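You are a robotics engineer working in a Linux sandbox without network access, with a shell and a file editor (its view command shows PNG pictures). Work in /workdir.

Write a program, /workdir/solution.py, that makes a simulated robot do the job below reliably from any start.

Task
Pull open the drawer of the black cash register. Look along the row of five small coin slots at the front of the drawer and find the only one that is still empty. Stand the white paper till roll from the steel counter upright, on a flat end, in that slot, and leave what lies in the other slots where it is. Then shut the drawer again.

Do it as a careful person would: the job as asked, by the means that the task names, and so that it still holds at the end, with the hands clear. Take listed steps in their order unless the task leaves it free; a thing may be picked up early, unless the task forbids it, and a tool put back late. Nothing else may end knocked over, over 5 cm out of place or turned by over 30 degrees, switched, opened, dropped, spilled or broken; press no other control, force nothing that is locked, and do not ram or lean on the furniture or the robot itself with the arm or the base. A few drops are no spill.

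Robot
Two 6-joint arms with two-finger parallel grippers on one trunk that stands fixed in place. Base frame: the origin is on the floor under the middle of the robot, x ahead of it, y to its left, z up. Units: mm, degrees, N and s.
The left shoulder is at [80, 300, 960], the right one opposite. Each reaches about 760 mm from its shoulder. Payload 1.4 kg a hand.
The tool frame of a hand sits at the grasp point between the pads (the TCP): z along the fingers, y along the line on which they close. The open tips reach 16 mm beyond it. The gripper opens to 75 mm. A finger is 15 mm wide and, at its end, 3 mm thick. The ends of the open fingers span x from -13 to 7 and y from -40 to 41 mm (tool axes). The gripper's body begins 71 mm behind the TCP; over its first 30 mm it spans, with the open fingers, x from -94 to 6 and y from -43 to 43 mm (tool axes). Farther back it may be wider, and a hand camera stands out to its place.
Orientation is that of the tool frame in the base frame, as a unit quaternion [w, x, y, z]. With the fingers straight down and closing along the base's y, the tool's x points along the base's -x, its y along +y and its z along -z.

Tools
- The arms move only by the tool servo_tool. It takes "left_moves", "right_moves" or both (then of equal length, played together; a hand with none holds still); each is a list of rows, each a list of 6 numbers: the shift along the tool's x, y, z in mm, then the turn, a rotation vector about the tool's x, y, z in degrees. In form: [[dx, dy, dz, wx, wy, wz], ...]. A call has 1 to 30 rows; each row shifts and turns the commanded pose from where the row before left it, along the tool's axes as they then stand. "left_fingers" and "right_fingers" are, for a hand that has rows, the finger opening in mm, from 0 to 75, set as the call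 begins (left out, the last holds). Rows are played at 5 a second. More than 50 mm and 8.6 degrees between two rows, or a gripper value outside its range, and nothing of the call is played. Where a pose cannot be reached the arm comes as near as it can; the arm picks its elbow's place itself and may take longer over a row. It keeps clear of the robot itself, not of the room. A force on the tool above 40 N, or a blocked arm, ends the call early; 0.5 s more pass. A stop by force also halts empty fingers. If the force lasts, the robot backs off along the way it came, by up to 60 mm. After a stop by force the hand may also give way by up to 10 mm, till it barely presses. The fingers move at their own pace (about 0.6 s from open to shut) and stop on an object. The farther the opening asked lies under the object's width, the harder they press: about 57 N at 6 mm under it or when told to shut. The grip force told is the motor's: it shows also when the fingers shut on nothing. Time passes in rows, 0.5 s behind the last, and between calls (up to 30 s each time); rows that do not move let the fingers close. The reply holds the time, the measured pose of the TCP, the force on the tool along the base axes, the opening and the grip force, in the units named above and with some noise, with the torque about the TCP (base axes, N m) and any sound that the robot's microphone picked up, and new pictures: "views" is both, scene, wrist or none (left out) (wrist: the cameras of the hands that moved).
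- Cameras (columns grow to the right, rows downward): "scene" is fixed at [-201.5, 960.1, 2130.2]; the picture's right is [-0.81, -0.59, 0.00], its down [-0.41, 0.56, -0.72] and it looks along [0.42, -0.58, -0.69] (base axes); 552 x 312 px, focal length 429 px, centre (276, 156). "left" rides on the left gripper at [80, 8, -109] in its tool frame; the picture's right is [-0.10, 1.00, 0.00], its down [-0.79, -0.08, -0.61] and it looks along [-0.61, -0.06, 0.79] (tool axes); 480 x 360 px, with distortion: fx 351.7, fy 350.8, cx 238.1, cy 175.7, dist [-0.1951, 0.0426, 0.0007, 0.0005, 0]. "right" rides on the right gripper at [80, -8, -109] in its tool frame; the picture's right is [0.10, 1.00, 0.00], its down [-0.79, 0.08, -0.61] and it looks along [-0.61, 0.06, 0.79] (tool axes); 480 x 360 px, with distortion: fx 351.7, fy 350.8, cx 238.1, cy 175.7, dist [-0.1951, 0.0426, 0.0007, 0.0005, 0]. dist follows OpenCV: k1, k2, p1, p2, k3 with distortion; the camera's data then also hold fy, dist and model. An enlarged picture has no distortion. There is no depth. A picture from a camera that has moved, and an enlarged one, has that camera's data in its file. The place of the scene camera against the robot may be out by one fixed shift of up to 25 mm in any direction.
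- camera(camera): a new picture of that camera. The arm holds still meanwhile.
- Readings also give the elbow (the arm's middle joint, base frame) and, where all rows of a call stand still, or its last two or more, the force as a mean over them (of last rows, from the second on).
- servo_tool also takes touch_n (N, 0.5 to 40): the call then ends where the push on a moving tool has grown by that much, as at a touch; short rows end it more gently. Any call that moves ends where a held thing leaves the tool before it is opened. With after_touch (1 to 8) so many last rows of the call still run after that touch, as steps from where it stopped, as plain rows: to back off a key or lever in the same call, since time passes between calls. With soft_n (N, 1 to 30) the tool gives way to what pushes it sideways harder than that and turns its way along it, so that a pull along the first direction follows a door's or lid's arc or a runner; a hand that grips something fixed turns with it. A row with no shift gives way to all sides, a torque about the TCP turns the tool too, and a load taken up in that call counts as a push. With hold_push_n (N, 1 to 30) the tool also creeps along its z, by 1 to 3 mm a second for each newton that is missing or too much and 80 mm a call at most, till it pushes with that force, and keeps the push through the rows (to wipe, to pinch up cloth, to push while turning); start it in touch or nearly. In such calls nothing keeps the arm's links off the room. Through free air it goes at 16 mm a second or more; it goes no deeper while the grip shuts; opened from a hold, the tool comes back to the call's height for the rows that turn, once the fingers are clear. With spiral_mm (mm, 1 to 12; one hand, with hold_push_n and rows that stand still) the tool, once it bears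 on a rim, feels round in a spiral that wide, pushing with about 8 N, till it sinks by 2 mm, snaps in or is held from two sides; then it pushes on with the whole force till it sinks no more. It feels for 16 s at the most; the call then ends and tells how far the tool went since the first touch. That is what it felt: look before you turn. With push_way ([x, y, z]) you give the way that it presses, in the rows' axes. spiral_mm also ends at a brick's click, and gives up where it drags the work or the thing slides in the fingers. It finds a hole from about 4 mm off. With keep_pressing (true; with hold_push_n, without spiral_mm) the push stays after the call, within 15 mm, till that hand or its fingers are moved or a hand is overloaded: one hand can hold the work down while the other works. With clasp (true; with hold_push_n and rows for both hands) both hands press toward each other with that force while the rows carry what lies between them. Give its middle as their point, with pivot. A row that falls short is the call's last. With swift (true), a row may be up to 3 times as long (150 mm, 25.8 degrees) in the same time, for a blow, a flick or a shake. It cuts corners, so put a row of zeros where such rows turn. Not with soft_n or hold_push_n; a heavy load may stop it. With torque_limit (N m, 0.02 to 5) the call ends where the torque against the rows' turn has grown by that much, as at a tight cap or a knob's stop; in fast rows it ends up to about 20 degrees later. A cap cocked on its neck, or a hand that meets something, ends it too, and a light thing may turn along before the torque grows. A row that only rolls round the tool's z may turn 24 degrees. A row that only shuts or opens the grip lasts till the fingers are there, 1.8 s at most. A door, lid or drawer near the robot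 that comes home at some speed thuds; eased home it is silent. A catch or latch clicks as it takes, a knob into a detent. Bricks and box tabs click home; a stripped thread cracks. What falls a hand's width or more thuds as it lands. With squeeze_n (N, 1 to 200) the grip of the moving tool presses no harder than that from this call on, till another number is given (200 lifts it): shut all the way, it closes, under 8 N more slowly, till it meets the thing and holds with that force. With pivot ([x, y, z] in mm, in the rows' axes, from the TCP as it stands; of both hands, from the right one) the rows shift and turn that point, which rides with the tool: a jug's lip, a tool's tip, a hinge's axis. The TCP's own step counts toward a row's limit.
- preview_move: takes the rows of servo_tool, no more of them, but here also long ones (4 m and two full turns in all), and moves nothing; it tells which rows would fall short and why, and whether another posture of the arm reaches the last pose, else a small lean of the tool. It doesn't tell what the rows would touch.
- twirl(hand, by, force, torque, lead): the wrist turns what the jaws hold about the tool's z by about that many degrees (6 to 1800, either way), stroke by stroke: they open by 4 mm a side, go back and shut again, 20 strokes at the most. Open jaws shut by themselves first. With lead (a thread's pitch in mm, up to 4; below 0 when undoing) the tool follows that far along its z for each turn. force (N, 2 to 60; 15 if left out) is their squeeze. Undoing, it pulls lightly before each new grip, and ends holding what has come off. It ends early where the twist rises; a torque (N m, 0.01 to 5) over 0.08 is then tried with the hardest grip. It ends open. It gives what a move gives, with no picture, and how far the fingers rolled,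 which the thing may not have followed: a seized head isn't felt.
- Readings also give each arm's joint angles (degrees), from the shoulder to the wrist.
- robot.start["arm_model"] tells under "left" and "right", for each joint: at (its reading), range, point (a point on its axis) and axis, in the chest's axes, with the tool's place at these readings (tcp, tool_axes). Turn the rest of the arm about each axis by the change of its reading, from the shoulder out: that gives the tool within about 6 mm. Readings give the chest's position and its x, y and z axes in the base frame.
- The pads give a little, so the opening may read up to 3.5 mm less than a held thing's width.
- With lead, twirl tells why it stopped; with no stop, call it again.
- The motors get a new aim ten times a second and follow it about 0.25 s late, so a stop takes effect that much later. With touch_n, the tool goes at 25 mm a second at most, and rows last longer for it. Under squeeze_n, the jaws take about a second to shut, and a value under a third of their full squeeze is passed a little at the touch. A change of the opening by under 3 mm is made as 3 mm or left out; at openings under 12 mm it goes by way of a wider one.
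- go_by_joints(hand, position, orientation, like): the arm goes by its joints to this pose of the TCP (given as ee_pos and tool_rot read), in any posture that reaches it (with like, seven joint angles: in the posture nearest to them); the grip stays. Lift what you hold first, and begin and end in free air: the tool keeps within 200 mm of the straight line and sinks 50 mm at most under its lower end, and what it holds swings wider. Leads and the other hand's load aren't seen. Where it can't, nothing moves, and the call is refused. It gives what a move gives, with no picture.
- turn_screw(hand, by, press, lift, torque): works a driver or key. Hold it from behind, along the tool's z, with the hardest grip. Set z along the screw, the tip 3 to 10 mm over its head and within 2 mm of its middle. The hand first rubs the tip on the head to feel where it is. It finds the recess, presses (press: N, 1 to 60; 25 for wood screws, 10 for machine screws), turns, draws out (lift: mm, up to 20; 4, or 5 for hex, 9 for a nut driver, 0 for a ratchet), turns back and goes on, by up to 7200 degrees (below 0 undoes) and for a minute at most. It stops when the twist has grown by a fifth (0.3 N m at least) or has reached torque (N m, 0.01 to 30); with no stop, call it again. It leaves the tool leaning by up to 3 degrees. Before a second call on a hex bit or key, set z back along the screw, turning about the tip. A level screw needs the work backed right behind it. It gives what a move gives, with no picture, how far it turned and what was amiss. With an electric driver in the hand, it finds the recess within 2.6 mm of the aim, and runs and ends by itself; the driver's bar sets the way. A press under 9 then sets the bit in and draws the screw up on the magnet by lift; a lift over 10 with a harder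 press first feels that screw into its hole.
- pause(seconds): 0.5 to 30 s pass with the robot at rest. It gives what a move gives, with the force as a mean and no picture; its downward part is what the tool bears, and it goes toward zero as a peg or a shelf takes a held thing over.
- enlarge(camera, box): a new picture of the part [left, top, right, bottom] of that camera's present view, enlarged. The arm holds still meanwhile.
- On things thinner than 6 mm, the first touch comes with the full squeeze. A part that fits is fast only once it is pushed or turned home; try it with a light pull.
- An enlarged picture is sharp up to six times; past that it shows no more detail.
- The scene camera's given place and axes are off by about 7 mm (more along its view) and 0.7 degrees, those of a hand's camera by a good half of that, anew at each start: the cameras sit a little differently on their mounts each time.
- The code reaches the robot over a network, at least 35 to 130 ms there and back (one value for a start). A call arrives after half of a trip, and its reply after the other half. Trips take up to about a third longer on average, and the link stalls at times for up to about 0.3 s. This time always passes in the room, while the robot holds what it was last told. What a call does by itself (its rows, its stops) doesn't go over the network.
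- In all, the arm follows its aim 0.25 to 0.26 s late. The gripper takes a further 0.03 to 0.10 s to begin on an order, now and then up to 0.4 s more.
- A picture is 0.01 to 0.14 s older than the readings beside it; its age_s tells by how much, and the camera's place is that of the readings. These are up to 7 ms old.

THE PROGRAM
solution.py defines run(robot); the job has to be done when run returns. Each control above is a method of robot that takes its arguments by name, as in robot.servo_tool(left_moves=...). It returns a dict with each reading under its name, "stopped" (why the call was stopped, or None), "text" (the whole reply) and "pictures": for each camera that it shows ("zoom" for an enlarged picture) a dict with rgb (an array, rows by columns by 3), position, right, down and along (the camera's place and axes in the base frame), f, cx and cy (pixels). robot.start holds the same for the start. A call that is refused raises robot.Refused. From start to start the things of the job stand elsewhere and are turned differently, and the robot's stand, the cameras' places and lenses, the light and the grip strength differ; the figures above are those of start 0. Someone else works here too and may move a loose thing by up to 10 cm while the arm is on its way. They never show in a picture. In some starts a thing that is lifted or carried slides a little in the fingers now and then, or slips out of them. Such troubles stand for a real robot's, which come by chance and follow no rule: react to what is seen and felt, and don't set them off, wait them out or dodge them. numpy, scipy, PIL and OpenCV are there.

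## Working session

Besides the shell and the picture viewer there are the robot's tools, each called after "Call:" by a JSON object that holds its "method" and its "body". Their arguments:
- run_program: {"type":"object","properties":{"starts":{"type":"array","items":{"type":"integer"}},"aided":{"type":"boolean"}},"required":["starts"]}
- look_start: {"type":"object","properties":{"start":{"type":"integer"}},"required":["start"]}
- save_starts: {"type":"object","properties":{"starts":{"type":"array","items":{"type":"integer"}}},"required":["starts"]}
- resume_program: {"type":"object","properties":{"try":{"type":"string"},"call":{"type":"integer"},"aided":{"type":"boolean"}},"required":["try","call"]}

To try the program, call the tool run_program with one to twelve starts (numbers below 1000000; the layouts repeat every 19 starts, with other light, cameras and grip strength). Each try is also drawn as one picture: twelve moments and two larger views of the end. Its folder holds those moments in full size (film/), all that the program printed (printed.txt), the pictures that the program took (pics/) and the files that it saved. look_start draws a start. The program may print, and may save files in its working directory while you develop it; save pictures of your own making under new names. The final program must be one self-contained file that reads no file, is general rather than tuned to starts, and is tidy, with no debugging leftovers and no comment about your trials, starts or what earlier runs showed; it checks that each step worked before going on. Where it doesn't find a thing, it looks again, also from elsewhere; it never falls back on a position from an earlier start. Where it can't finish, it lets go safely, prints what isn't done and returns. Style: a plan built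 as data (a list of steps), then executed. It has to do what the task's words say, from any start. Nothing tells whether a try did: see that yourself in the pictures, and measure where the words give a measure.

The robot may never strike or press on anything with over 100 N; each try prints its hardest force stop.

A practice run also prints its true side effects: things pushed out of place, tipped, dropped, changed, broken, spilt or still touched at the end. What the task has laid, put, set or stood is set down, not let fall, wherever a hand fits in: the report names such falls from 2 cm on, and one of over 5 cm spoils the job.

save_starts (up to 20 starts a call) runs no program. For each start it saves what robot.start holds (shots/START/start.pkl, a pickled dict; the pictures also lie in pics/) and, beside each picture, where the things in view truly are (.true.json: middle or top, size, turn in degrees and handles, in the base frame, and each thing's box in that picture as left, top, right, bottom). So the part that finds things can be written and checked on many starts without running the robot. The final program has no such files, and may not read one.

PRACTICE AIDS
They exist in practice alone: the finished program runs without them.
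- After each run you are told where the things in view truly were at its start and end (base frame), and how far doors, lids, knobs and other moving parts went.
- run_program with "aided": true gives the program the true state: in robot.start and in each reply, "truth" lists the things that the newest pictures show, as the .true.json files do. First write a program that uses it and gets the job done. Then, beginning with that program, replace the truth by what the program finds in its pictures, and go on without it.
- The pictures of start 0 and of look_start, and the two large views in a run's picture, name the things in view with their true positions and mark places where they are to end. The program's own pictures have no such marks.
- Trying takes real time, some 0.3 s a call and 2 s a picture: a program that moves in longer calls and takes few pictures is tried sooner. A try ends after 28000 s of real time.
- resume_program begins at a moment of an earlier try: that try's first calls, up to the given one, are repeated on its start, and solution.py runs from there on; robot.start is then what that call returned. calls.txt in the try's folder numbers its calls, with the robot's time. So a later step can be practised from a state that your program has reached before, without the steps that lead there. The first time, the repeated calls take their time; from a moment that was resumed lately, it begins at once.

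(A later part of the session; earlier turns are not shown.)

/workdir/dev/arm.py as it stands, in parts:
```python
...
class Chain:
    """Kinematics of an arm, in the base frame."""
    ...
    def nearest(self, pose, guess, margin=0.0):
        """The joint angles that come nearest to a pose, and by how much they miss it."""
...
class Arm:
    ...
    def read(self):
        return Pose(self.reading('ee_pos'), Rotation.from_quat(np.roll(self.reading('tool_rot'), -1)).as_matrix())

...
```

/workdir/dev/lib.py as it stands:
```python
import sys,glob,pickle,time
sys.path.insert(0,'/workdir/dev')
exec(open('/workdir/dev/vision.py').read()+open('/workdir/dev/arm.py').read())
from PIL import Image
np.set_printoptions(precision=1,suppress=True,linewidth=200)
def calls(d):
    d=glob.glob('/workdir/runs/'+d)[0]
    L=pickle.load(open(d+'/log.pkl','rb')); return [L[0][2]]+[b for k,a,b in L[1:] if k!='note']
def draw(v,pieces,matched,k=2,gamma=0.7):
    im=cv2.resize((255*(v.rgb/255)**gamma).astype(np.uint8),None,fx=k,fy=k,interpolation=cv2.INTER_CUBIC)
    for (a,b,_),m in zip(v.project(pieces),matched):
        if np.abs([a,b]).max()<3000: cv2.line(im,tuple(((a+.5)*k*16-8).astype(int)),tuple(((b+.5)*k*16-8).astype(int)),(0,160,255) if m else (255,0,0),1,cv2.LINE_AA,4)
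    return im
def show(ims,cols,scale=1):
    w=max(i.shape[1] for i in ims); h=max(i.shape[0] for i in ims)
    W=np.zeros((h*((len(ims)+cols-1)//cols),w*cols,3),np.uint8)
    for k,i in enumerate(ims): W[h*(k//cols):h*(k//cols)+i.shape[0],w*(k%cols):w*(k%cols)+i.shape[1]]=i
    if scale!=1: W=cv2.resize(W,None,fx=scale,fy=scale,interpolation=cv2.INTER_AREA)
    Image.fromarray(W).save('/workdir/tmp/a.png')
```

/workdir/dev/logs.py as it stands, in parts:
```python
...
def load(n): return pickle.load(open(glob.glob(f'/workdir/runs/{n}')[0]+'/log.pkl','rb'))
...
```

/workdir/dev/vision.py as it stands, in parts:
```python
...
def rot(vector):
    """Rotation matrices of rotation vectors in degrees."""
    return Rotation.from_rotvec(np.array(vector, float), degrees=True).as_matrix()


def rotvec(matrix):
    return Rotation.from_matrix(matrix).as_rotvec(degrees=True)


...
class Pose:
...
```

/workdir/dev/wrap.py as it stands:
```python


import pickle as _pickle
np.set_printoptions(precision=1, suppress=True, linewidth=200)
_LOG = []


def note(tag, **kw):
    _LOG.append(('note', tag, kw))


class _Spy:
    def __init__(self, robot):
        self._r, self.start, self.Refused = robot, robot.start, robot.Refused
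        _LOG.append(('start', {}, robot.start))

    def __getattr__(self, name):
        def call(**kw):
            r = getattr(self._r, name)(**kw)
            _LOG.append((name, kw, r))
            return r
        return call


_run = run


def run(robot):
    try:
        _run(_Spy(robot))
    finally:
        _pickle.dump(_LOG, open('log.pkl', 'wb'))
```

```bash
cd /workdir && cat > dev/aims.py <<'EOF'
exec(open('/workdir/dev/lib.py').read())
def rd(r,s): return Pose(r[s+'_ee_pos'],Rotation.from_quat(np.roll(r[s+'_tool_rot'],-1)).as_matrix())
d=glob.glob('/workdir/runs/'+sys.argv[1])[0]; s=sys.argv[2]; lo,hi=map(int,sys.argv[3:5])
L=pickle.load(open(d+'/log.pkl','rb')); st=L[0][2]; C=Chain(st,s); aim=rd(st,s); n=0
for k,a,b in L[1:]:
    if k=='note': continue
    n+=1
    if k=='servo_tool' and s+'_moves' in a:
        for r in a[s+'_moves']: aim=Pose(aim(r[:3]),aim.R@rot(r[3:]))
        qj=np.array(b[s+'_joint angles'])[C.used]; P=rd(b,s); q,_=C.nearest(P,qj); c,m=C.nearest(aim,q)
        if lo<=n<=hi: print(n,'aim',aim.p,'read',P.p,'d',aim.p-P.p,'rot',rotvec(aim.R@P.R.T),'q',q,'c-q',c-q,round(m,1),b[s+'_contact_force'], [l for l in b['text'].split('\n') if 'reach' in l or 'row' in l])
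        if b['stopped'] or 'out of reach' in b['text'] or 'soft_n' in a: aim=P
EOF
python3 dev/aims.py 018_start3 left 29 58 | cut -c1-330
```

```text
29 aim [ 323.3  292.6 1134.1] read [ 326.7  294.3 1132.8] d [-3.4 -1.7  1.3] rot [-0.1 -0.3 -0.5] q [  0.7  -9.5  78.9  81.2  83.9 -20. ] c-q [ 0.3 -0.8  0.4  0.1 -0.1 -0.1] 0.0 [0.8, -0.4, -0.5] []
30 aim [562.1 132.7 974.5] read [561.6 140.2 971.6] d [ 0.5 -7.5  2.9] rot [-0.3 -1.4 -0.3] q [18.2 30.2 74.7 34.8 91.5 -0.4] c-q [ 0.9 -0.5  0.9 -1.7  0.5  0.3] 0.0 [-8.0, 3.3, -3.5] []
31 aim [556.4 127.1 990. ] read [562.1 132.8 981.1] d [-5.7 -5.7  8.9] rot [-0.2 -1.1 -1. ] q [18.9 28.7 75.9 32.8 91.1 -0.8] c-q [ 0.8 -1.9  1.4 -0.6  0.  -0.3] 0.0 [10.3, -3.1, 1.2] []
32 aim [556.4 127.1 990. ] read [561.7 132.5 981.4] d [-5.3 -5.4  8.6] rot [-0.1 -1.  -0.9] q [18.9 28.6 76.2 32.6 91.  -0.8] c-q [ 0.8 -1.7  1.1 -0.4  0.1 -0.2] 0.0 [5.2, -1.6, 1.4] []
33 aim [624.4 135.  959. ] read [623.2 137.2 957.8] d [ 1.2 -2.2  1.2] rot [ 0.4 -0.5 -0.1] q [17.4 42.  61.2 32.1 93.8 -2.1] c-q [ 0.3  0.1 -0.3 -0.3  0.5 -0.3] 0.0 [-4.7, 1.0, 0.0] []
34 aim [624.4 135.  959. ] read [624.2 137.7 958.2] d [ 0.2 -2.7  0.8] rot [ 0.4 -0.4 -0.4] q [17.3 42.1 60.9 32.2 94.  -2. ] c-q [ 0.4 -0.   0.  -0.3  0.3 -0.4] 0.0 [-4.9, 1.3, -0.8] []
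35 aim [673.8 123.1 933.5] read [676.2 128.8 928.2] d [-2.4 -5.7  5.3] rot [-0.3 -0.9 -0.6] q [16.5 65.8 23.5 46.8 93.2 -2.6] c-q [ 0.5 -3.2  5.7 -3.4 -0.1 -0.1] 0.0 [-3.5, 0.4, 0.6] []
36 aim [669.9 120.4 947.9] read [678.7 125.5 958.3] d [ -8.8  -5.1 -10.4] rot [ 0.8  1.9 -0.5] q [16.9 58.5 33.4 39.4 93.9 -1.7] c-q [ 0.8 -0.7  2.6  0.1  0.3  0. ] 0.0 [4.0, -0.8, 0.3] []
37 aim [665.8 125.9 913.2] read [667.9 131.  907. ] d [-2.1 -5.1  6.2] rot [-0.2 -0.9 -0.8] q [16.6 66.1 26.  47.3 93.2 -2.6] c-q [ 0.5 -2.8  4.6 -2.7 -0.2 -0.3] 0.0 [8.6, -3.7, 2.9] []
38 aim [670.8 121.7 949. ] read [676.  127.3 947.8] d [-5.2 -5.6  1.2] rot [ 0.2  0.3 -0.3] q [16.8 59.2 33.4 40.3 93.8 -2. ] c-q [ 0.7 -1.1  1.5 -0.1  0.4  0.2] 0.0 [10.3, -3.1, 0.4] []
39 aim [669.3 123.6 924.3] read [670.5 129.2 912.1] d [-1.2 -5.6 12.2] rot [-0.6 -1.5 -1. ] q [16.8 66.3 25.  47.2 93.6 -2.5] c-q [ 0.4 -3.3  4.5 -2.8 -0.5 -0.3] 0.0 [9.8, -2.7, 0.9] []
40 aim [669.3 123.6 924.3] read [678.4 127.1 935.1] d [ -9.1  -3.5 -10.8] rot [ 0.7  2.1 -0.8] q [16.6 64.1 25.9 44.7 93.2 -2.5] c-q [ 0.5 -1.2  3.6 -0.2 -0.1 -0.2] 0.0 [0.3, -0.2, 1.1] []
41 aim [669.4 123.7 965.1] read [675.3 128.  955.8] d [-5.9 -4.3  9.3] rot [ 0.1  0.1 -0.7] q [16.6 67.8 13.8 52.7 93.1 -2.7] c-q [ 0.5  0.6 -3.6  3.1 -0.1 -0.2] 0.0 [-5.4, 0.8, 0.6] ['left hand out of reach, approached as far as the arm can: row 3 (row 3: the arm is stretched; short by 12.0 mm and 1.0 degrees)']
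42 aim [675.3 128.  955.8] read [673.1 128.6 947.6] d [ 2.2 -0.6  8.2] rot [-0.3 -1.2  0. ] q [16.6 68.4 13.8 53.4 93.1 -2.7] c-q [ 0.  -0.6 -0.  -0.6  0.  -0. ] 0.0 [-4.3, 0.6, -0.4] []
43 aim [ 650.   128.3 1021.2] read [647.2 130.6 994.1] d [ 2.8 -2.3 27.1] rot [-1.  -3.4  0.2] q [17.2 59.  21.1 56.2 93.6 -2.2] c-q [ 0.2  1.3 -7.3  2.5  0.4  0.2] 0.0 [7.5, -1.9, 1.0] []
44 aim [ 331.3  294.5 1146.3] read [ 334.2  295.3 1140.5] d [-2.9 -0.8  5.8] rot [-0.6 -1.6 -0. ] q [  4.4  -6.2  73.8  83.8  90.6 -19.4] c-q [-0.1 -1.4  0.2 -0.5 -0.4  0.1] 0.0 [-1.8, -1.1, -4.8] []
45 aim [ 331.3  294.5 1146.3] read [ 333.2  295.8 1138.7] d [-1.9 -1.3  7.6] rot [-0.7 -2.1  0.1] q [  4.4  -6.2  74.1  83.9  90.6 -19.6] c-q [-0.  -1.4 -0.1 -0.6 -0.5  0.3] 0.0 [-1.7, -1.0, -6.1] []
46 aim [ 571.6  129.5 1011.5] read [ 567.1  135.3 1003. ] d [ 4.5 -5.8  8.5] rot [-0.9 -1.9  0.3] q [18.7 27.5 74.1 33.2 92.  -1.1] c-q [ 0.5 -0.2 -0.5 -1.4  0.5  0.7] 0.0 [-9.2, 3.4, -3.6] []
47 aim [ 571.6  129.5 1011.5] read [ 567.2  135.3 1003.3] d [ 4.4 -5.8  8.2] rot [-0.9 -1.9  0.3] q [18.7 27.5 74.  33.3 92.  -1.1] c-q [ 0.5 -0.2 -0.4 -1.5  0.5  0.7] 0.0 [-4.3, 1.9, -2.1] []
48 aim [631.1 133.7 964. ] read [624.8 133.  956.6] d [6.3 0.7 7.4] rot [ 0.1 -1.6  0.5] q [17.6 42.  61.7 30.8 93.3 -2. ] c-q [-0.   0.2 -1.1 -0.6  0.8 -0.1] 0.0 [-5.3, 1.1, -0.6] []
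49 aim [631.1 133.7 964. ] read [624.8 133.1 956.7] d [6.3 0.6 7.3] rot [ 0.1 -1.6  0.5] q [17.6 42.  61.7 30.8 93.3 -2. ] c-q [-0.   0.2 -1.1 -0.6  0.8 -0.1] 0.0 [-4.6, 1.2, -1.5] []
50 aim [678.4 128.9 938.5] read [671.6 128.5 923.5] d [ 6.8  0.4 15. ] rot [-0.4 -2.3  0.3] q [16.9 62.7 30.5 43.5 94.1 -2.4] c-q [-0.1  0.3 -2.8  0.2  0.3 -0.1] 0.0 [-5.2, 0.6, -1.1] []
51 aim [680.7 125.4 947.9] read [679.6 125.2 937.2] d [ 1.1  0.2 10.7] rot [-0.4 -0.8  0.1] q [16.8 63.  28.1 42.7 93.3 -2.3] c-q [-0.1  0.1 -2.1  1.2 -0.1  0.1] 0.0 [6.8, -3.5, 1.6] []
52 aim [674.2 130.  951.8] read [669.5 129.7 931.9] d [ 4.7  0.3 19.9] rot [-0.4 -1.7  0.2] q [16.9 60.  34.  41.8 94.1 -2.4] c-q [-0.1  1.3 -6.2  3.1  0.1 -0.1] 0.0 [-0.5, -0.3, -1.6] []
53 aim [680.2 125.4 944. ] read [675.6 125.5 938.3] d [ 4.6 -0.1  5.7] rot [-0.5 -0.6  0.3] q [16.8 62.3 28.8 43.5 93.1 -2.3] c-q [-0.2  3.2 -7.3  3.4 -0.1  0.3] 0.0 [4.5, -2.1, 3.2] []
54 aim [679.8 129.5 937.6] read [673.6 129.1 921.4] d [ 6.2  0.4 16.2] rot [-0.6 -2.   0.5] q [16.8 64.6 27.  45.2 94.1 -2.4] c-q [-0.2  1.4 -5.4  1.9  0.2  0.2] 0.0 [-6.9, 3.3, -1.2] []
55 aim [679.8 129.5 937.6] read [674.2 129.7 921.1] d [ 5.6 -0.2 16.5] rot [-0.6 -1.6  0.2] q [16.8 63.6 29.3 43.5 94.3 -2.3] c-q [-0.1  2.4 -7.7  3.6  0.   0.1] 0.0 [-5.8, 1.3, -0.1] []
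56 aim [673.8 131.3 977.6] read [668.2 131.3 954.2] d [ 5.6 -0.  23.4] rot [-0.8 -3.   0.1] q [16.8 62.1 24.9 48.6 94.2 -2.3] c-q [-0.1 -0.3 -3.3  0.4  0.  -0.1] 0.0 [1.1, -0.5, -1.3] []
57 aim [ 594.2  124.  1036.2] read [ 590.2  127.6 1018.6] d [ 4.  -3.6 17.6] rot [-0.3 -1.9  0.3] q [19.7 36.7 55.5 44.4 95.5 -0.1] c-q [ 0.4  0.6 -4.   1.6  0.7  0.2] 0.0 [-8.1, 3.0, -5.5] ['stopped in row 6 (left hand): the arm was blocked; the commanded pose is now the measured one']
58 aim [ 590.2  127.6 1018.6] read [ 589.1  128.4 1016.5] d [ 1.1 -0.8  2.1] rot [-0.2 -0.3  0.1] q [19.6 36.6 55.9 44.5 95.5 -0.2] c-q [ 0.   0.1 -0.4 -0.   0.   0.1] 0.0 [-8.0, 3.1, -5.6] []
```

```bash
cd /workdir && cat > dev/tok.py <<'EOF'
exec(open('/workdir/dev/lib.py').read())
for d in sorted(glob.glob('/workdir/runs/'+sys.argv[1])):
    C=calls(d.split('/')[-1]); o=[]; last=None
    for n,b in enumerate(C):
        T=b.get('truth') or []
        dr=[t for t in T if 'drawer' in t['name']]; tk=[t['centre'][0] for t in T if 'token' in t['name']]; r=[t['centre'] for t in T if 'roll' in t['name']]
        if dr:
            x0=dr[0]['centre'][0]-169+86
            s=(round(dr[0]['now']),round(np.mean(tk)-x0) if tk else None, round(r[0][0]-x0) if r and abs(r[0][2]-948)<3 and r[0][1]<30 else None)
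            if s!=last: o.append(f'{n}:{s}'); last=s
        for l in b.get('text','').split('\n'):
            if 'sound' in l or 'thud' in l or 'click' in l: o.append(f'{n}:{l[:70]}')
    print(d[-7:],' '.join(o))
EOF
python3 dev/tok.py '018*' | cut -c1-420; python3 dev/notes.py -c '018_start17' | cut -c1-150 | tail -32 | head -22
```

```text
_start0 0:(0, None, None) 16:(288, None, None) 21:(288, -17, None) 43:(288, -17, -3) 44:(287, -17, -2) 45:(295, -17, -2) 53:(3, -18, -2) 54:(0, -11, 7) 54:heard: click
_start1 0:(0, None, None) 7:(0, 24, None) 9:(0, None, None) 16:(291, None, None) 21:(291, 24, None) 43:(291, 24, 1) 53:(0, 21, 10) 53:heard: click 54:(0, 21, 13)
start10 0:(0, None, None) 16:(291, None, None) 21:(291, -22, None) 45:(291, -22, 2) 46:(290, -22, 2) 55:(0, -17, 7) 55:heard: click 56:(0, -17, 9)
start17 0:(0, None, None) 7:(0, 0, None) 9:(0, None, None) 16:(285, None, None) 21:(285, 0, None) 45:(285, 0, 0) 46:(285, 0, 1) 55:(0, 6, 7) 55:heard: click
_start3 0:(0, None, None) 7:(0, 13, None) 9:(0, None, None) 23:(291, None, None) 28:(291, 13, None)
_start4 0:(0, None, None) 7:(0, 22, None) 9:(0, None, None) 16:(288, None, None) 21:(288, 22, None) 43:(288, 22, -1) 53:(0, 24, 2) 53:heard: click 54:(0, 22, 6)
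_start6 0:(0, None, None) 7:(0, 24, None) 9:(0, None, None) 16:(289, None, None) 21:(289, 24, None) 44:(289, 24, -3) 53:(4, 24, -2) 54:(0, 22, 2) 54:heard: click
_start7 0:(0, None, None) 7:(0, 18, None) 9:(0, None, None) 16:(292, None, None) 17:(291, None, None) 21:(291, 18, None) 44:(291, 18, -1) 53:(0, 23, 15) 53:heard: click
_start8 0:(0, None, None) 7:(0, -13, None) 9:(0, None, None) 16:(290, None, None) 21:(290, -13, None) 63:(290, -13, -3) 64:(290, -13, -2) 73:(8, -13, -1) 74:(0, -5, 10) 74:heard: click
_start9 0:(0, None, None) 16:(285, None, None) 21:(285, -17, None) 44:(285, -17, 0) 45:(284, -17, 0) 54:(0, -12, 5) 54:heard: click 55:(0, -9, 14)
32 left 15 63.6 [566.2, -41.9, 1043.0] [-6.0, 5.3, -3.5] 48.8 [34, 48, 0, 34, 47, 89, 0] None
33 right 1 64.4 [493.0, -247.0, 1238.3] [0.8, 0.3, 0.5] 0.0 [-16, 13, 0, 73, 44, 23, 103] None
  [34] observed c=[ 6.9 -8.2 81.7] d=[10.4 -8.5  0.5] a=[-6.   3.8 56.9] m=(0.75,0.00,0.44) {'dr': 285.4, 'roll': ([563.0, -45.0, 1030.0], 8)}
  [34] lean t=1.50 
35 left 2 66.0 [560.5, -34.1, 1017.2] [0.2, -0.5, 0.8] 48.8 [34, 51, 0, 32, 51, 89, 0] None
36 right 1 66.8 [493.0, -247.1, 1238.3] [-0.7, 0.8, 1.7] 0.0 [-16, 13, 0, 73, 44, 23, 103] None
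  [37] observed c=[-1.6 -0.  51.3] d=[-1.  -0.8 -4.3] a=[-0.8  1.7 57.3] m=(0.72,0.00,0.43) {'dr': 285.4, 'roll': ([554.0, -38.0, 1000.0], 2)}
38 left 1 68.2 [560.6, -33.8, 1006.7] [-2.6, 1.9, -0.3] 48.8 [34, 54, 0, 27, 55, 90, 0] None
39 left 1 69.0 [560.0, -37.1, 1007.1] [-1.8, 1.3, -1.4] 48.8 [34, 56, 0, 24, 56, 90, 0] None
40 left 1 69.8 [561.2, -32.7, 1013.4] [0.9, -2.6, -2.3] 48.8 [34, 55, 0, 24, 57, 90, 0] None
41 left 1 70.6 [558.2, -35.4, 1012.8] [-6.6, 4.6, -4.1] 48.8 [34, 53, 0, 28, 54, 90, -1] None
42 right 1 71.4 [493.1, -247.1, 1238.1] [0.3, 1.0, 0.5] 0.0 [-16, 13, 0, 73, 44, 23, 103] None
  [43] observed c=[-4.5  0.9 46.5] d=[-0.3  1.7 -0.3] a=[-0.5 -0.2 57.3] m=(0.72,0.00,0.42) {'dr': 285.4, 'roll': ([551.0, -36.0, 995.0], 1)}
44 left 6 73.9 [561.8, -35.6, 996.8] [9.5, -5.6, 3.5] 48.8 [34, 50, 0, 38, 47, 90, 0] None
  [44] down h=[ 1.1  0.4 30.5] f=[ 9.5 -5.6  3.5] 
45 left 9 76.4 [561.4, -37.6, 965.3] [9.0, -5.1, 3.1] 48.8 [34, 49, 0, 47, 40, 89, 0] None
  [45] down h=[ 0.5 -1.3 -1. ] f=[ 9.  -5.1  3.1] 
46 left 4 78.2 [563.3, -34.6, 964.9] [-0.7, 1.0, 0.6] 57.8 [34, 49, 0, 47, 40, 90, 0] None
47 left 4 79.6 [565.9, -37.3, 988.7] [-10.1, 7.4, -3.7] 57.8 [34, 52, 0, 36, 48, 90, 0] None
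48 left 3 80.8 [526.4, -11.3, 1016.8] [1.8, 0.1, -2.1] 74.9 [34, 39, 0, 52, 47, 90, 0] None
49 left 16 84.7 [314.7, 301.1, 1133.9] [0.5, -0.8, -2.4] 74.9 [0, -12, 0, 81, 82, 85, -21] None
50 right 1 85.5 [493.2, -247.3, 1237.9] [-0.2, 0.7, 0.0] 0.0 [-16, 13, 0, 73, 44, 23, 103] None
```

```bash
cd /workdir && cat mk.sh && wc -l dev/*.py && cat dev/vision.py
```

```text
#!/bin/sh
cd /workdir && cat dev/vision.py dev/arm.py dev/job.py dev/wrap.py > solution.py
   12 dev/aims.py
  172 dev/arm.py
  156 dev/arm_old.py
   56 dev/ba.py
   65 dev/base.py
   14 dev/e1.py
   20 dev/e2.py
   17 dev/e3.py
   31 dev/e4.py
   36 dev/e5.py
   62 dev/fing.py
   22 dev/fric.py
   17 dev/hyst.py
  251 dev/job.py
   95 dev/job1.py
   16 dev/job2.py
   35 dev/kin.py
   19 dev/lib.py
   14 dev/logs.py
   24 dev/notes.py
   66 dev/obs.py
   21 dev/obs2.py
   18 dev/obs3.py
   18 dev/obs4.py
   42 dev/obs5.py
    9 dev/pe.py
   20 dev/sheet.py
   27 dev/t1.py
    7 dev/t2.py
   33 dev/t3.py
    8 dev/t4.py
   24 dev/t5.py
   11 dev/t6.py
   13 dev/tok.py
   23 dev/tv1.py
   37 dev/tv2.py
   11 dev/tv3.py
   54 dev/v0.py
  375 dev/vision.py
   32 dev/wrap.py
 1983 total
from collections import namedtuple

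import cv2
import numpy as np
from scipy.optimize import least_squares
from scipy.spatial.transform import Rotation

# ---------------------------------------------------------------- geometry

UP = np.array([0.0, 0.0, 1.0])


def rot(vector):
    """Rotation matrices of rotation vectors in degrees."""
    return Rotation.from_rotvec(np.array(vector, float), degrees=True).as_matrix()


def rotvec(matrix):
    return Rotation.from_matrix(matrix).as_rotvec(degrees=True)


def norm(v):
    return np.linalg.norm(v, axis=-1)


def unit(v):
    return v / np.maximum(norm(v), 1e-9)[..., None]


def grid(*axes):
    return np.stack(np.meshgrid(*axes, indexing='ij'), -1).reshape(-1, len(axes)).astype(float)


def search(score, best, spread, first=3000, rounds=7):
    """Maximise a batch score by random search in a shrinking neighbourhood."""
    rng = np.random.default_rng(0)
    best, spread = np.array(best, float), np.array(spread, float)
    for count in [first] + [300] * rounds:
        trials = np.vstack([best, best + spread * rng.uniform(-1, 1, (count, len(best)))])
        scores = score(trials)
        best, spread = trials[scores.argmax()], spread * (0.3 if count == first else 0.65)
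    return best, scores.max()


# ---------------------------------------------------------------- the things

COUNTER = 900.0
ROLL_RADIUS, ROLL_HALF, CORE_RADIUS = 25.0, 25.0, 6.3

KEY_AXES = rot([0, -17.6, 0])
KEY_SPOTS = grid(24 * np.arange(4), [25, 1, -23, -71, -95, -119])
KEYS = np.array([120.5, 0, 155.3]) + np.c_[KEY_SPOTS, np.zeros(24)] @ KEY_AXES.T
KEY_HALF, KEY_HEIGHT = 9.5, 2.9
GREEN_KEY, RED_KEY = 5, 23
WHITE_KEYS = [k for k in range(24) if k not in (GREEN_KEY, RED_KEY)]

SLOT_X, SLOT_FLOOR, DIVIDER_TOP = 86.0, 23.0, 58.7
SLOT_Y = 62.4 * np.array([2, 1, 0, -1, -2])
DIVIDERS = np.array([[[52, y, DIVIDER_TOP], [124, y, DIVIDER_TOP]] for y in SLOT_Y[1:] + 31.2]
                    + [[[132.4, y - 36, 65.5], [132.4, y + 36, 65.5]] for y in (-111, -37, 37, 111)]
                    + [[[x, y, 64], [x + 60, y, 64]] for x in (140, 200) for y in (-78, 0, 78)])


# ---------------------------------------------------------------- pictures

def sample(image, uv):
    """Bilinear samples of an image at the pixels uv[..., 2]."""
    flat = np.asarray(uv, np.float32).reshape(-1, 1, 2)
    parts = [cv2.remap(image, flat[i:i + 30000], None, cv2.INTER_LINEAR, borderMode=cv2.BORDER_REPLICATE)
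             for i in range(0, len(flat), 30000)]
    return np.concatenate(parts).reshape(uv.shape[:-1] + image.shape[2:])


def blur(image, sigma):
    return cv2.GaussianBlur(image, (0, 0), sigma)


class View:
    """A picture with its camera: place p and axes R (right, down, along)."""

    def __init__(self, picture):
        self.rgb = np.asarray(picture['rgb'], np.float32)
        self.white = self.rgb.min(2)
        self.light = np.log(blur(self.white, 1.0) + 25)
        self.size = np.array(self.rgb.shape[1::-1])
        self.p = np.array(picture['position'], float)
        self.R = Rotation.from_matrix(np.c_[picture['right'], picture['down'], picture['along']]).as_matrix()
        self.f = np.array([picture['f'], picture.get('fy', picture['f'])])
        self.c = np.array([picture['cx'], picture['cy']])
        self.dist = np.array(picture.get('dist', np.zeros(5)), float)

    def project(self, points):
        local = (points - self.p) @ self.R
        x = local[..., :2] / np.maximum(local[..., 2:], 1.0)
        k1, k2, p1, p2, k3 = self.dist
        r2 = (x * x).sum(-1, keepdims=True)
        x = x * (1 + r2 * (k1 + r2 * (k2 + r2 * k3)) + 2 * (x @ [p2, p1])[..., None]) + r2 * [p2, p1]
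        return x * self.f + self.c

    def ray(self, uv):
        x = ((np.array(uv, float) - self.c) / self.f).reshape(1, 1, 2)
        return unit(self.R @ np.append(cv2.undistortPoints(x, np.eye(3), self.dist), 1))

    def inside(self, uv, margin=2):
        return ((uv >= margin) & (uv <= self.size - 1 - margin)).all(-1)

    def scale(self, point):
        """Pixels to a millimetre at that point."""
        return self.f[0] / norm(point - self.p)


def blobs(mask, least):
    """Centres and areas of a mask's patches, the largest first."""
    _, _, stats, centres = cv2.connectedComponentsWithStats(mask.astype(np.uint8))
    found = [(c, a) for c, a in zip(centres[1:], stats[1:, cv2.CC_STAT_AREA]) if a >= least]
    return sorted(found, key=lambda blob: -blob[1])


def snap(view, pieces, ridge, reach):
    """Find short model lines in the picture.

    A piece is two end points and a point on its brighter side. Returns where each was found (pixel), its normal
    and its contrast. A ridge is a thin bright line, else it is a step. The reach is in mm."""
    a, b, bright = np.moveaxis(view.project(pieces), 1, 0)
    middle, normal = (a + b) / 2, unit((b - a)[:, ::-1] * [1, -1])
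    normal *= np.where(((bright - middle) * normal).sum(1) < 0, -1, 1)[:, None]
    scale = view.scale(pieces[:, :2].mean((0, 1)))
    gap = int(4 * np.clip(2.5 * scale, 2.5, 6))
    span = int(4 * max(reach * scale, 1.5))
    offsets = np.arange(-span - gap, span + gap + 1) / 4
    along = a[:, None] + (b - a)[:, None] * np.linspace(0, 1, 15)[:, None]
    profile = sample(view.white, along[:, :, None] + normal[:, None, None] * offsets[:, None]).mean(1)
    profile = cv2.GaussianBlur(profile, (13, 1), 2.5)

    def shifted(by):
        return profile[:, gap + by:gap + by + 2 * span + 1]

    contrast = np.where(ridge[:, None], shifted(0) - (shifted(-gap) + shifted(gap)) / 2, shifted(3) - shifted(-3))
    near = offsets[gap:-gap]
    peak = (contrast * (1 - 0.3 * (near / near[-1]) ** 2)).argmax(1)
    rows = np.arange(len(peak))
    peak = np.array([max(range(max(k - 2, 0), min(k + 3, len(near))), key=c.__getitem__) for k, c in zip(peak, contrast)])
    found = middle + normal * near[peak, None]
    valid = view.inside(a) & view.inside(b) & view.inside(found, 3) & (peak > 0) & (peak < 2 * span)
    return found, normal, contrast[rows, peak] * valid


def fit(view, model, ridge, sigma, reaches):
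    """Fit the parameters of model(x) -> pieces to the picture. Returns them and which pieces were matched."""
    x = np.zeros(len(sigma))
    for reach in reaches:
        found, normal, contrast = snap(view, model(x), ridge, reach)
        full = np.where(ridge, 4.0, max(0.5 * np.percentile(contrast[~ridge], 80), 6.0) if (~ridge).any() else 1)
        weight = np.clip(1.5 * contrast / full - 0.5, 0, 1)
        noise = max(0.4, 0.15 * reach * view.scale(model(x)[0, 0]))

        def misses(x):
            return ((view.project(model(x)[:, :2]).mean(1) - found) * normal).sum(1)

        for _ in range(3):
            trust = weight / np.sqrt(1 + (misses(x) / (2.5 * noise)) ** 2 * (_ > 0 or reach != reaches[0]))
            x = least_squares(lambda x: np.r_[trust * misses(x) / noise, x / sigma], x, max_nfev=6).x
    return x, (weight > 0.3) & (np.abs(misses(x)) < 3 * noise)


# ---------------------------------------------------------------- seeing the register

class Pose:
    def __init__(self, p, R):
        self.p, self.R = np.array(p, float), np.array(R, float)

    def __call__(self, points):
        """Local points in the outer frame."""
        return self.p + np.asarray(points, float) @ self.R.T

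    def local(self, points):
        return (points - self.p) @ self.R


def spot_keypad(view):
    """The register's rough pose as this camera sees it, from the green or red key among the white ones, or None."""
    r, g, b = np.moveaxis(blur(view.rgb, 0.7), 2, 0)
    green, red = (g - np.maximum(r, b)) / (g + 20), (r - 1.3 * np.maximum(g, b)) / (r + 20)
    around = np.r_[grid([-21, 93], KEY_SPOTS[:6, 1]), grid(24 * np.arange(4), [46, -44, -50, -140])]
    dark = KEYS[0] + np.c_[around - KEY_SPOTS[0], np.full(len(around), -KEY_HEIGHT)] @ KEY_AXES.T
    points = np.r_[KEYS[WHITE_KEYS], dark, KEYS[[GREEN_KEY, RED_KEY]]]
    best, best_score = None, 0.55
    for key, mask in ((GREEN_KEY, green > 0.2), (RED_KEY, red > 0.25)):
        for centre, area in blobs(mask, 6)[:25]:
            ray = view.ray(centre)
            distance = (COUNTER + KEYS[key, 2] - view.p[2]) / min(ray[2], -0.05)
            width = 21 * view.f[0] / max(distance, 1)
            if not (100 < distance < 2500 and 0.1 < area / width ** 2 < 2.5):
                continue
            white = blur(cv2.dilate(view.white, np.ones((1 + 2 * int(width / 12),) * 2)), 0.15 * width)

            def pose(x):
                return view.p + ray * distance * np.exp(x[:, :1]), rot(x[:, 1:] * [1, 1, 0]) @ rot(x[:, 1:] * UP)

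            def score(x):
                p, R = pose(x)
                uv = view.project(p[:, None] + (points - KEYS[key]) @ R.transpose(0, 2, 1))
                value, seen = sample(white, uv), view.inside(uv)
                level = np.percentile(value[:, :22], 70, axis=1)[:, None] + 10
                lit = np.clip(value / level, 0.3, 1) - 0.65
                colours = np.clip(sample(green, uv[:, -2]), 0, 0.2) + np.clip(sample(red, uv[:, -1]), 0, 0.2)
                keys, rest = ((lit * seen)[:, part].sum(1) / np.maximum(seen[:, part].sum(1), 16)
                              for part in (slice(22), slice(22, -2)))
                return 1.25 * (keys - rest) + 0.4 * colours

            x, value = search(score, np.zeros(4), [0.35, 9, 9, 45], rounds=4)
            if value > best_score:
                p, R = (part[0] for part in pose(x[None]))
                best, best_score = Pose(p - R @ KEYS[key], R), value
    if best is not None: best.score=best_score
    return best


def key_edges(eye):
    """The outlines of the keys as they show from the eye (register frame), but for gaps that the keys hide."""
    pieces = []
    for centre in KEYS:
        for out, along in ((0, 1), (1, 0)):
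            for sign in (-1, 1):
                outward, step = sign * KEY_AXES[:, out], 0.75 * KEY_HALF * KEY_AXES[:, along]
                middle = centre + KEY_HALF * outward
                slope = (eye - middle) @ outward / ((eye - middle) @ KEY_AXES[:, 2])
                if abs(slope) < 1.2 or norm(KEYS - centre - 24 * outward).min() > 2:
                    middle = middle - KEY_HEIGHT * KEY_AXES[:, 2] * (slope > 0)
                    pieces.append([middle - step, middle + step, centre])
    return np.array(pieces)


def fit_register(view, rough, opening=None, reaches=(7, 5, 4, 3, 3, 2, 2)):
    """Refine the register's pose on the keys, and on the dividers if the drawer is open.

    Returns the pose, the opening and the shares of key edges and of dividers that were matched."""
    keys = key_edges(rough.local(view.p))
    lines = DIVIDERS[:0 if opening is None else None, [0, 1, 0]]
    ridge = np.arange(len(keys) + len(lines)) >= len(keys)
    pivot = KEYS.mean(0)

    def pose(x):
        R = rot(x[3:6]) @ rough.R
        return Pose(rough(pivot) + x[:3] - R @ pivot, R)

    def model(x):
        return pose(x)(np.r_[keys, lines - [(opening or 0) + x[6], 0, 0]])

    x, matched = fit(view, model, ridge, np.array([20, 20, 20, 5, 5, 5, 5.0]), reaches)
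    P=pose(x); P.model=model(x); P.matched=matched
    return P, (opening or 0) + x[6], matched[~ridge].mean(), matched[ridge].sum() / len(DIVIDERS)


# ---------------------------------------------------------------- seeing the roll

# A roll as seen: with the shares of its outline and of its core's rim that were matched, and its contrast.
Roll = namedtuple('Roll', 'centre axis outline core contrast')


def roll_outline(eye, centre, axis):
    """Pieces of the outline of rolls (centres and axes in rows), and of the core's rim on the end that shows."""
    centre, axis = centre[:, None], axis[:, None]
    height = ((eye - centre) * axis).sum(-1, keepdims=True)
    across = eye - centre - height * axis
    front, side = unit(across), np.cross(axis, unit(across))
    limb = np.arccos(np.clip(ROLL_RADIUS / norm(across)[..., None], 0, 1))

    def point(angle, level, radius):
        return centre + level * axis + radius * (np.cos(angle) * front + np.sin(angle) * side)

    def arc(first, last, count, level, radius, bright):
        angles = [first + (last - first) * (np.arange(count) + t)[:, None] / count for t in (0.2, 0.8, 0.5)]
        bulge = radius / np.cos(0.25 * (last - first) / count)
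        return np.stack([point(angles[0], level, bulge), point(angles[1], level, bulge), bright(angles[2])], 2)

    def middle(angle):
        return centre + 0 * angle

    pieces = []
    for end in (1, -1):
        shows = end * height > ROLL_HALF
        pieces.append(arc(np.where(shows, limb, -limb), np.where(shows, 2 * np.pi - limb, limb), 10,
                          end * ROLL_HALF, ROLL_RADIUS, middle))
        levels = np.linspace(-22, 22, 7)[:, None]
        pieces.append(np.stack([point(end * limb, levels[:-1], ROLL_RADIUS), point(end * limb, levels[1:], ROLL_RADIUS),
                                middle(levels[1:])], 2))
    level = np.sign(height) * ROLL_HALF
    pieces.append(arc(0 * limb, 2 * np.pi, 8, level, CORE_RADIUS, lambda angle: point(angle, level, 15)))
    return np.concatenate(pieces, 1)


def roll_score(view, centres, axes):
    """How much brighter than their surroundings rolls at these places would be."""
    a, b, bright = np.moveaxis(view.project(roll_outline(view.p, centres, axes)), 2, 0)
    middle = (a + b) / 2
    step = unit(bright - middle) * 3.5 * view.scale(centres)[:, None, None]
    contrast = np.clip(sample(view.light, middle + step) - sample(view.light, middle - step), -0.3, 0.7)
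    return (contrast * view.inside(middle)).mean(1)


def fit_roll(view, centre, axis):
    """Refine a roll's centre and axis on its outline."""
    def place(x):
        return centre + x[:3], rot(x[3:]) @ axis

    def model(x):
        return roll_outline(view.p, *(part[None] for part in place(x)))[0]

    x, matched = fit(view, model, np.zeros(40, bool), np.array([25, 25, 25, 8, 8, 8.0]), (5, 3, 2, 1.5))
    view.dbg=(model(x),matched)
    return Roll(*place(x), matched[:32].mean(), matched[32:].mean(), roll_score(view, *(part[None] for part in place(x)))[0])


def track_roll(view, centre, axis, reach, tilt=5):
    """The roll within that reach and tilt of where it is expected."""
    x, _ = search(lambda x: roll_score(view, centre + x[:, :3], rot(x[:, 3:]) @ axis), np.zeros(6), [reach] * 3 + [tilt] * 3)
    return fit_roll(view, centre + x[:3], rot(x[3:]) @ axis)


def spot_roll(view, level):
    """The most roll-like thing in the picture, standing or lying, whose centre is near that height, or None."""
    seeds = []
    for size in 5 * 1.5 ** np.arange(7):
        response = blur(view.white, 0.5 * size) - blur(view.white, 1.5 * size)
        peaks = (response == cv2.dilate(response, np.ones((2 * int(size) + 1,) * 2))) & (response > 15)
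        for v, u in zip(*np.nonzero(peaks)):
            ray = view.ray((u, v))
            distance = (level - view.p[2]) / min(ray[2], -0.02)
            if distance > 0 and 0.5 < size / (ROLL_RADIUS * view.f[0] / distance) < 2:
                seeds.append((response[v, u], ray, ROLL_RADIUS * view.f[0] / size))
    found = []
    for _, ray, distance in sorted(seeds, key=lambda seed: -seed[0])[:6]:
        for lying in (False, True):
            def place(x):
                centres = view.p + (ray * distance + x[:, :2] @ view.R.T[:2]) * np.exp(x[:, 2:3])
                return centres, rot(x[:, 3:]) @ ([1.0, 0, 0] if lying else UP)

            x, score = search(lambda x: roll_score(view, *place(x)), np.zeros(6), [16, 16, 0.4, 6, 6, 90 * lying], first=1500)
            if score > 0.15:
                found.append(fit_roll(view, *(part[0] for part in place(x[None]))))
    found = [roll for roll in found if abs(roll.centre[2] - level) < 60 and roll.outline > 0.65]
    return max(found, key=lambda roll: roll.outline + 0.3 * roll.core + roll.contrast, default=None)


# ---------------------------------------------------------------- seeing the fingers and the slots

FINGER_EDGES = np.array([[[6.6, 40.05, 11], [6.6, 43.64, -10]], [[6.6, 46.55, -18], [6.6, 58.18, -46]],
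                         [[-14.7, 37.5, 8], [-39.2, 37.5, -30]]])


def camera_offset(view, tool):
    """How far the hand's camera sits from its given place (tool axes), from the outlines of the open fingers."""
    edges = tool(np.r_[FINGER_EDGES, FINGER_EDGES * [1, -1, 1]])
    points = edges[:, :1] + (edges[:, 1:] - edges[:, :1]) * np.linspace(0, 1, 14)[:, None]
    light = blur(np.log(view.rgb + 12), 1.0)
    slope = np.stack([cv2.Sobel(light, -1, 1, 0), cv2.Sobel(light, -1, 0, 1)], -1) / 8
    strengths = [np.float32(np.sqrt(norm(slope @ [v, -u])) - np.sqrt(norm(slope @ [u, v])))
                 for u, v in unit(np.diff(view.project(edges), axis=1)[:, 0])]

    def score(offsets):
        uv = view.project(points - (offsets @ tool.R.T)[:, None, None])
        return np.mean([sample(strength, uv[:, k]).mean(1) for k, strength in enumerate(strengths)], 0)

    return search(score, np.zeros(3), [13, 13, 13], first=12000)


def slot_contents(view, drawer):
    """For each coin slot, how much its most striking patch differs in colour from the drawer's black."""
    spots = grid(np.arange(-48, 44, 2), np.arange(-27, 28, 2), [0]).reshape(46, 28, 3)
    colours = np.array([sample(blur(view.rgb, 1.0), view.project(drawer(spots + [SLOT_X, y, SLOT_FLOOR + 7])))
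                        for y in SLOT_Y])
    difference = colours - np.median(colours.reshape(-1, 3), 0)
    striking = np.maximum(difference.max(-1), 0) + np.ptp(difference, axis=-1)
    return np.array([cv2.erode(slot, np.ones((6, 5)), borderValue=0).max() for slot in striking])
```

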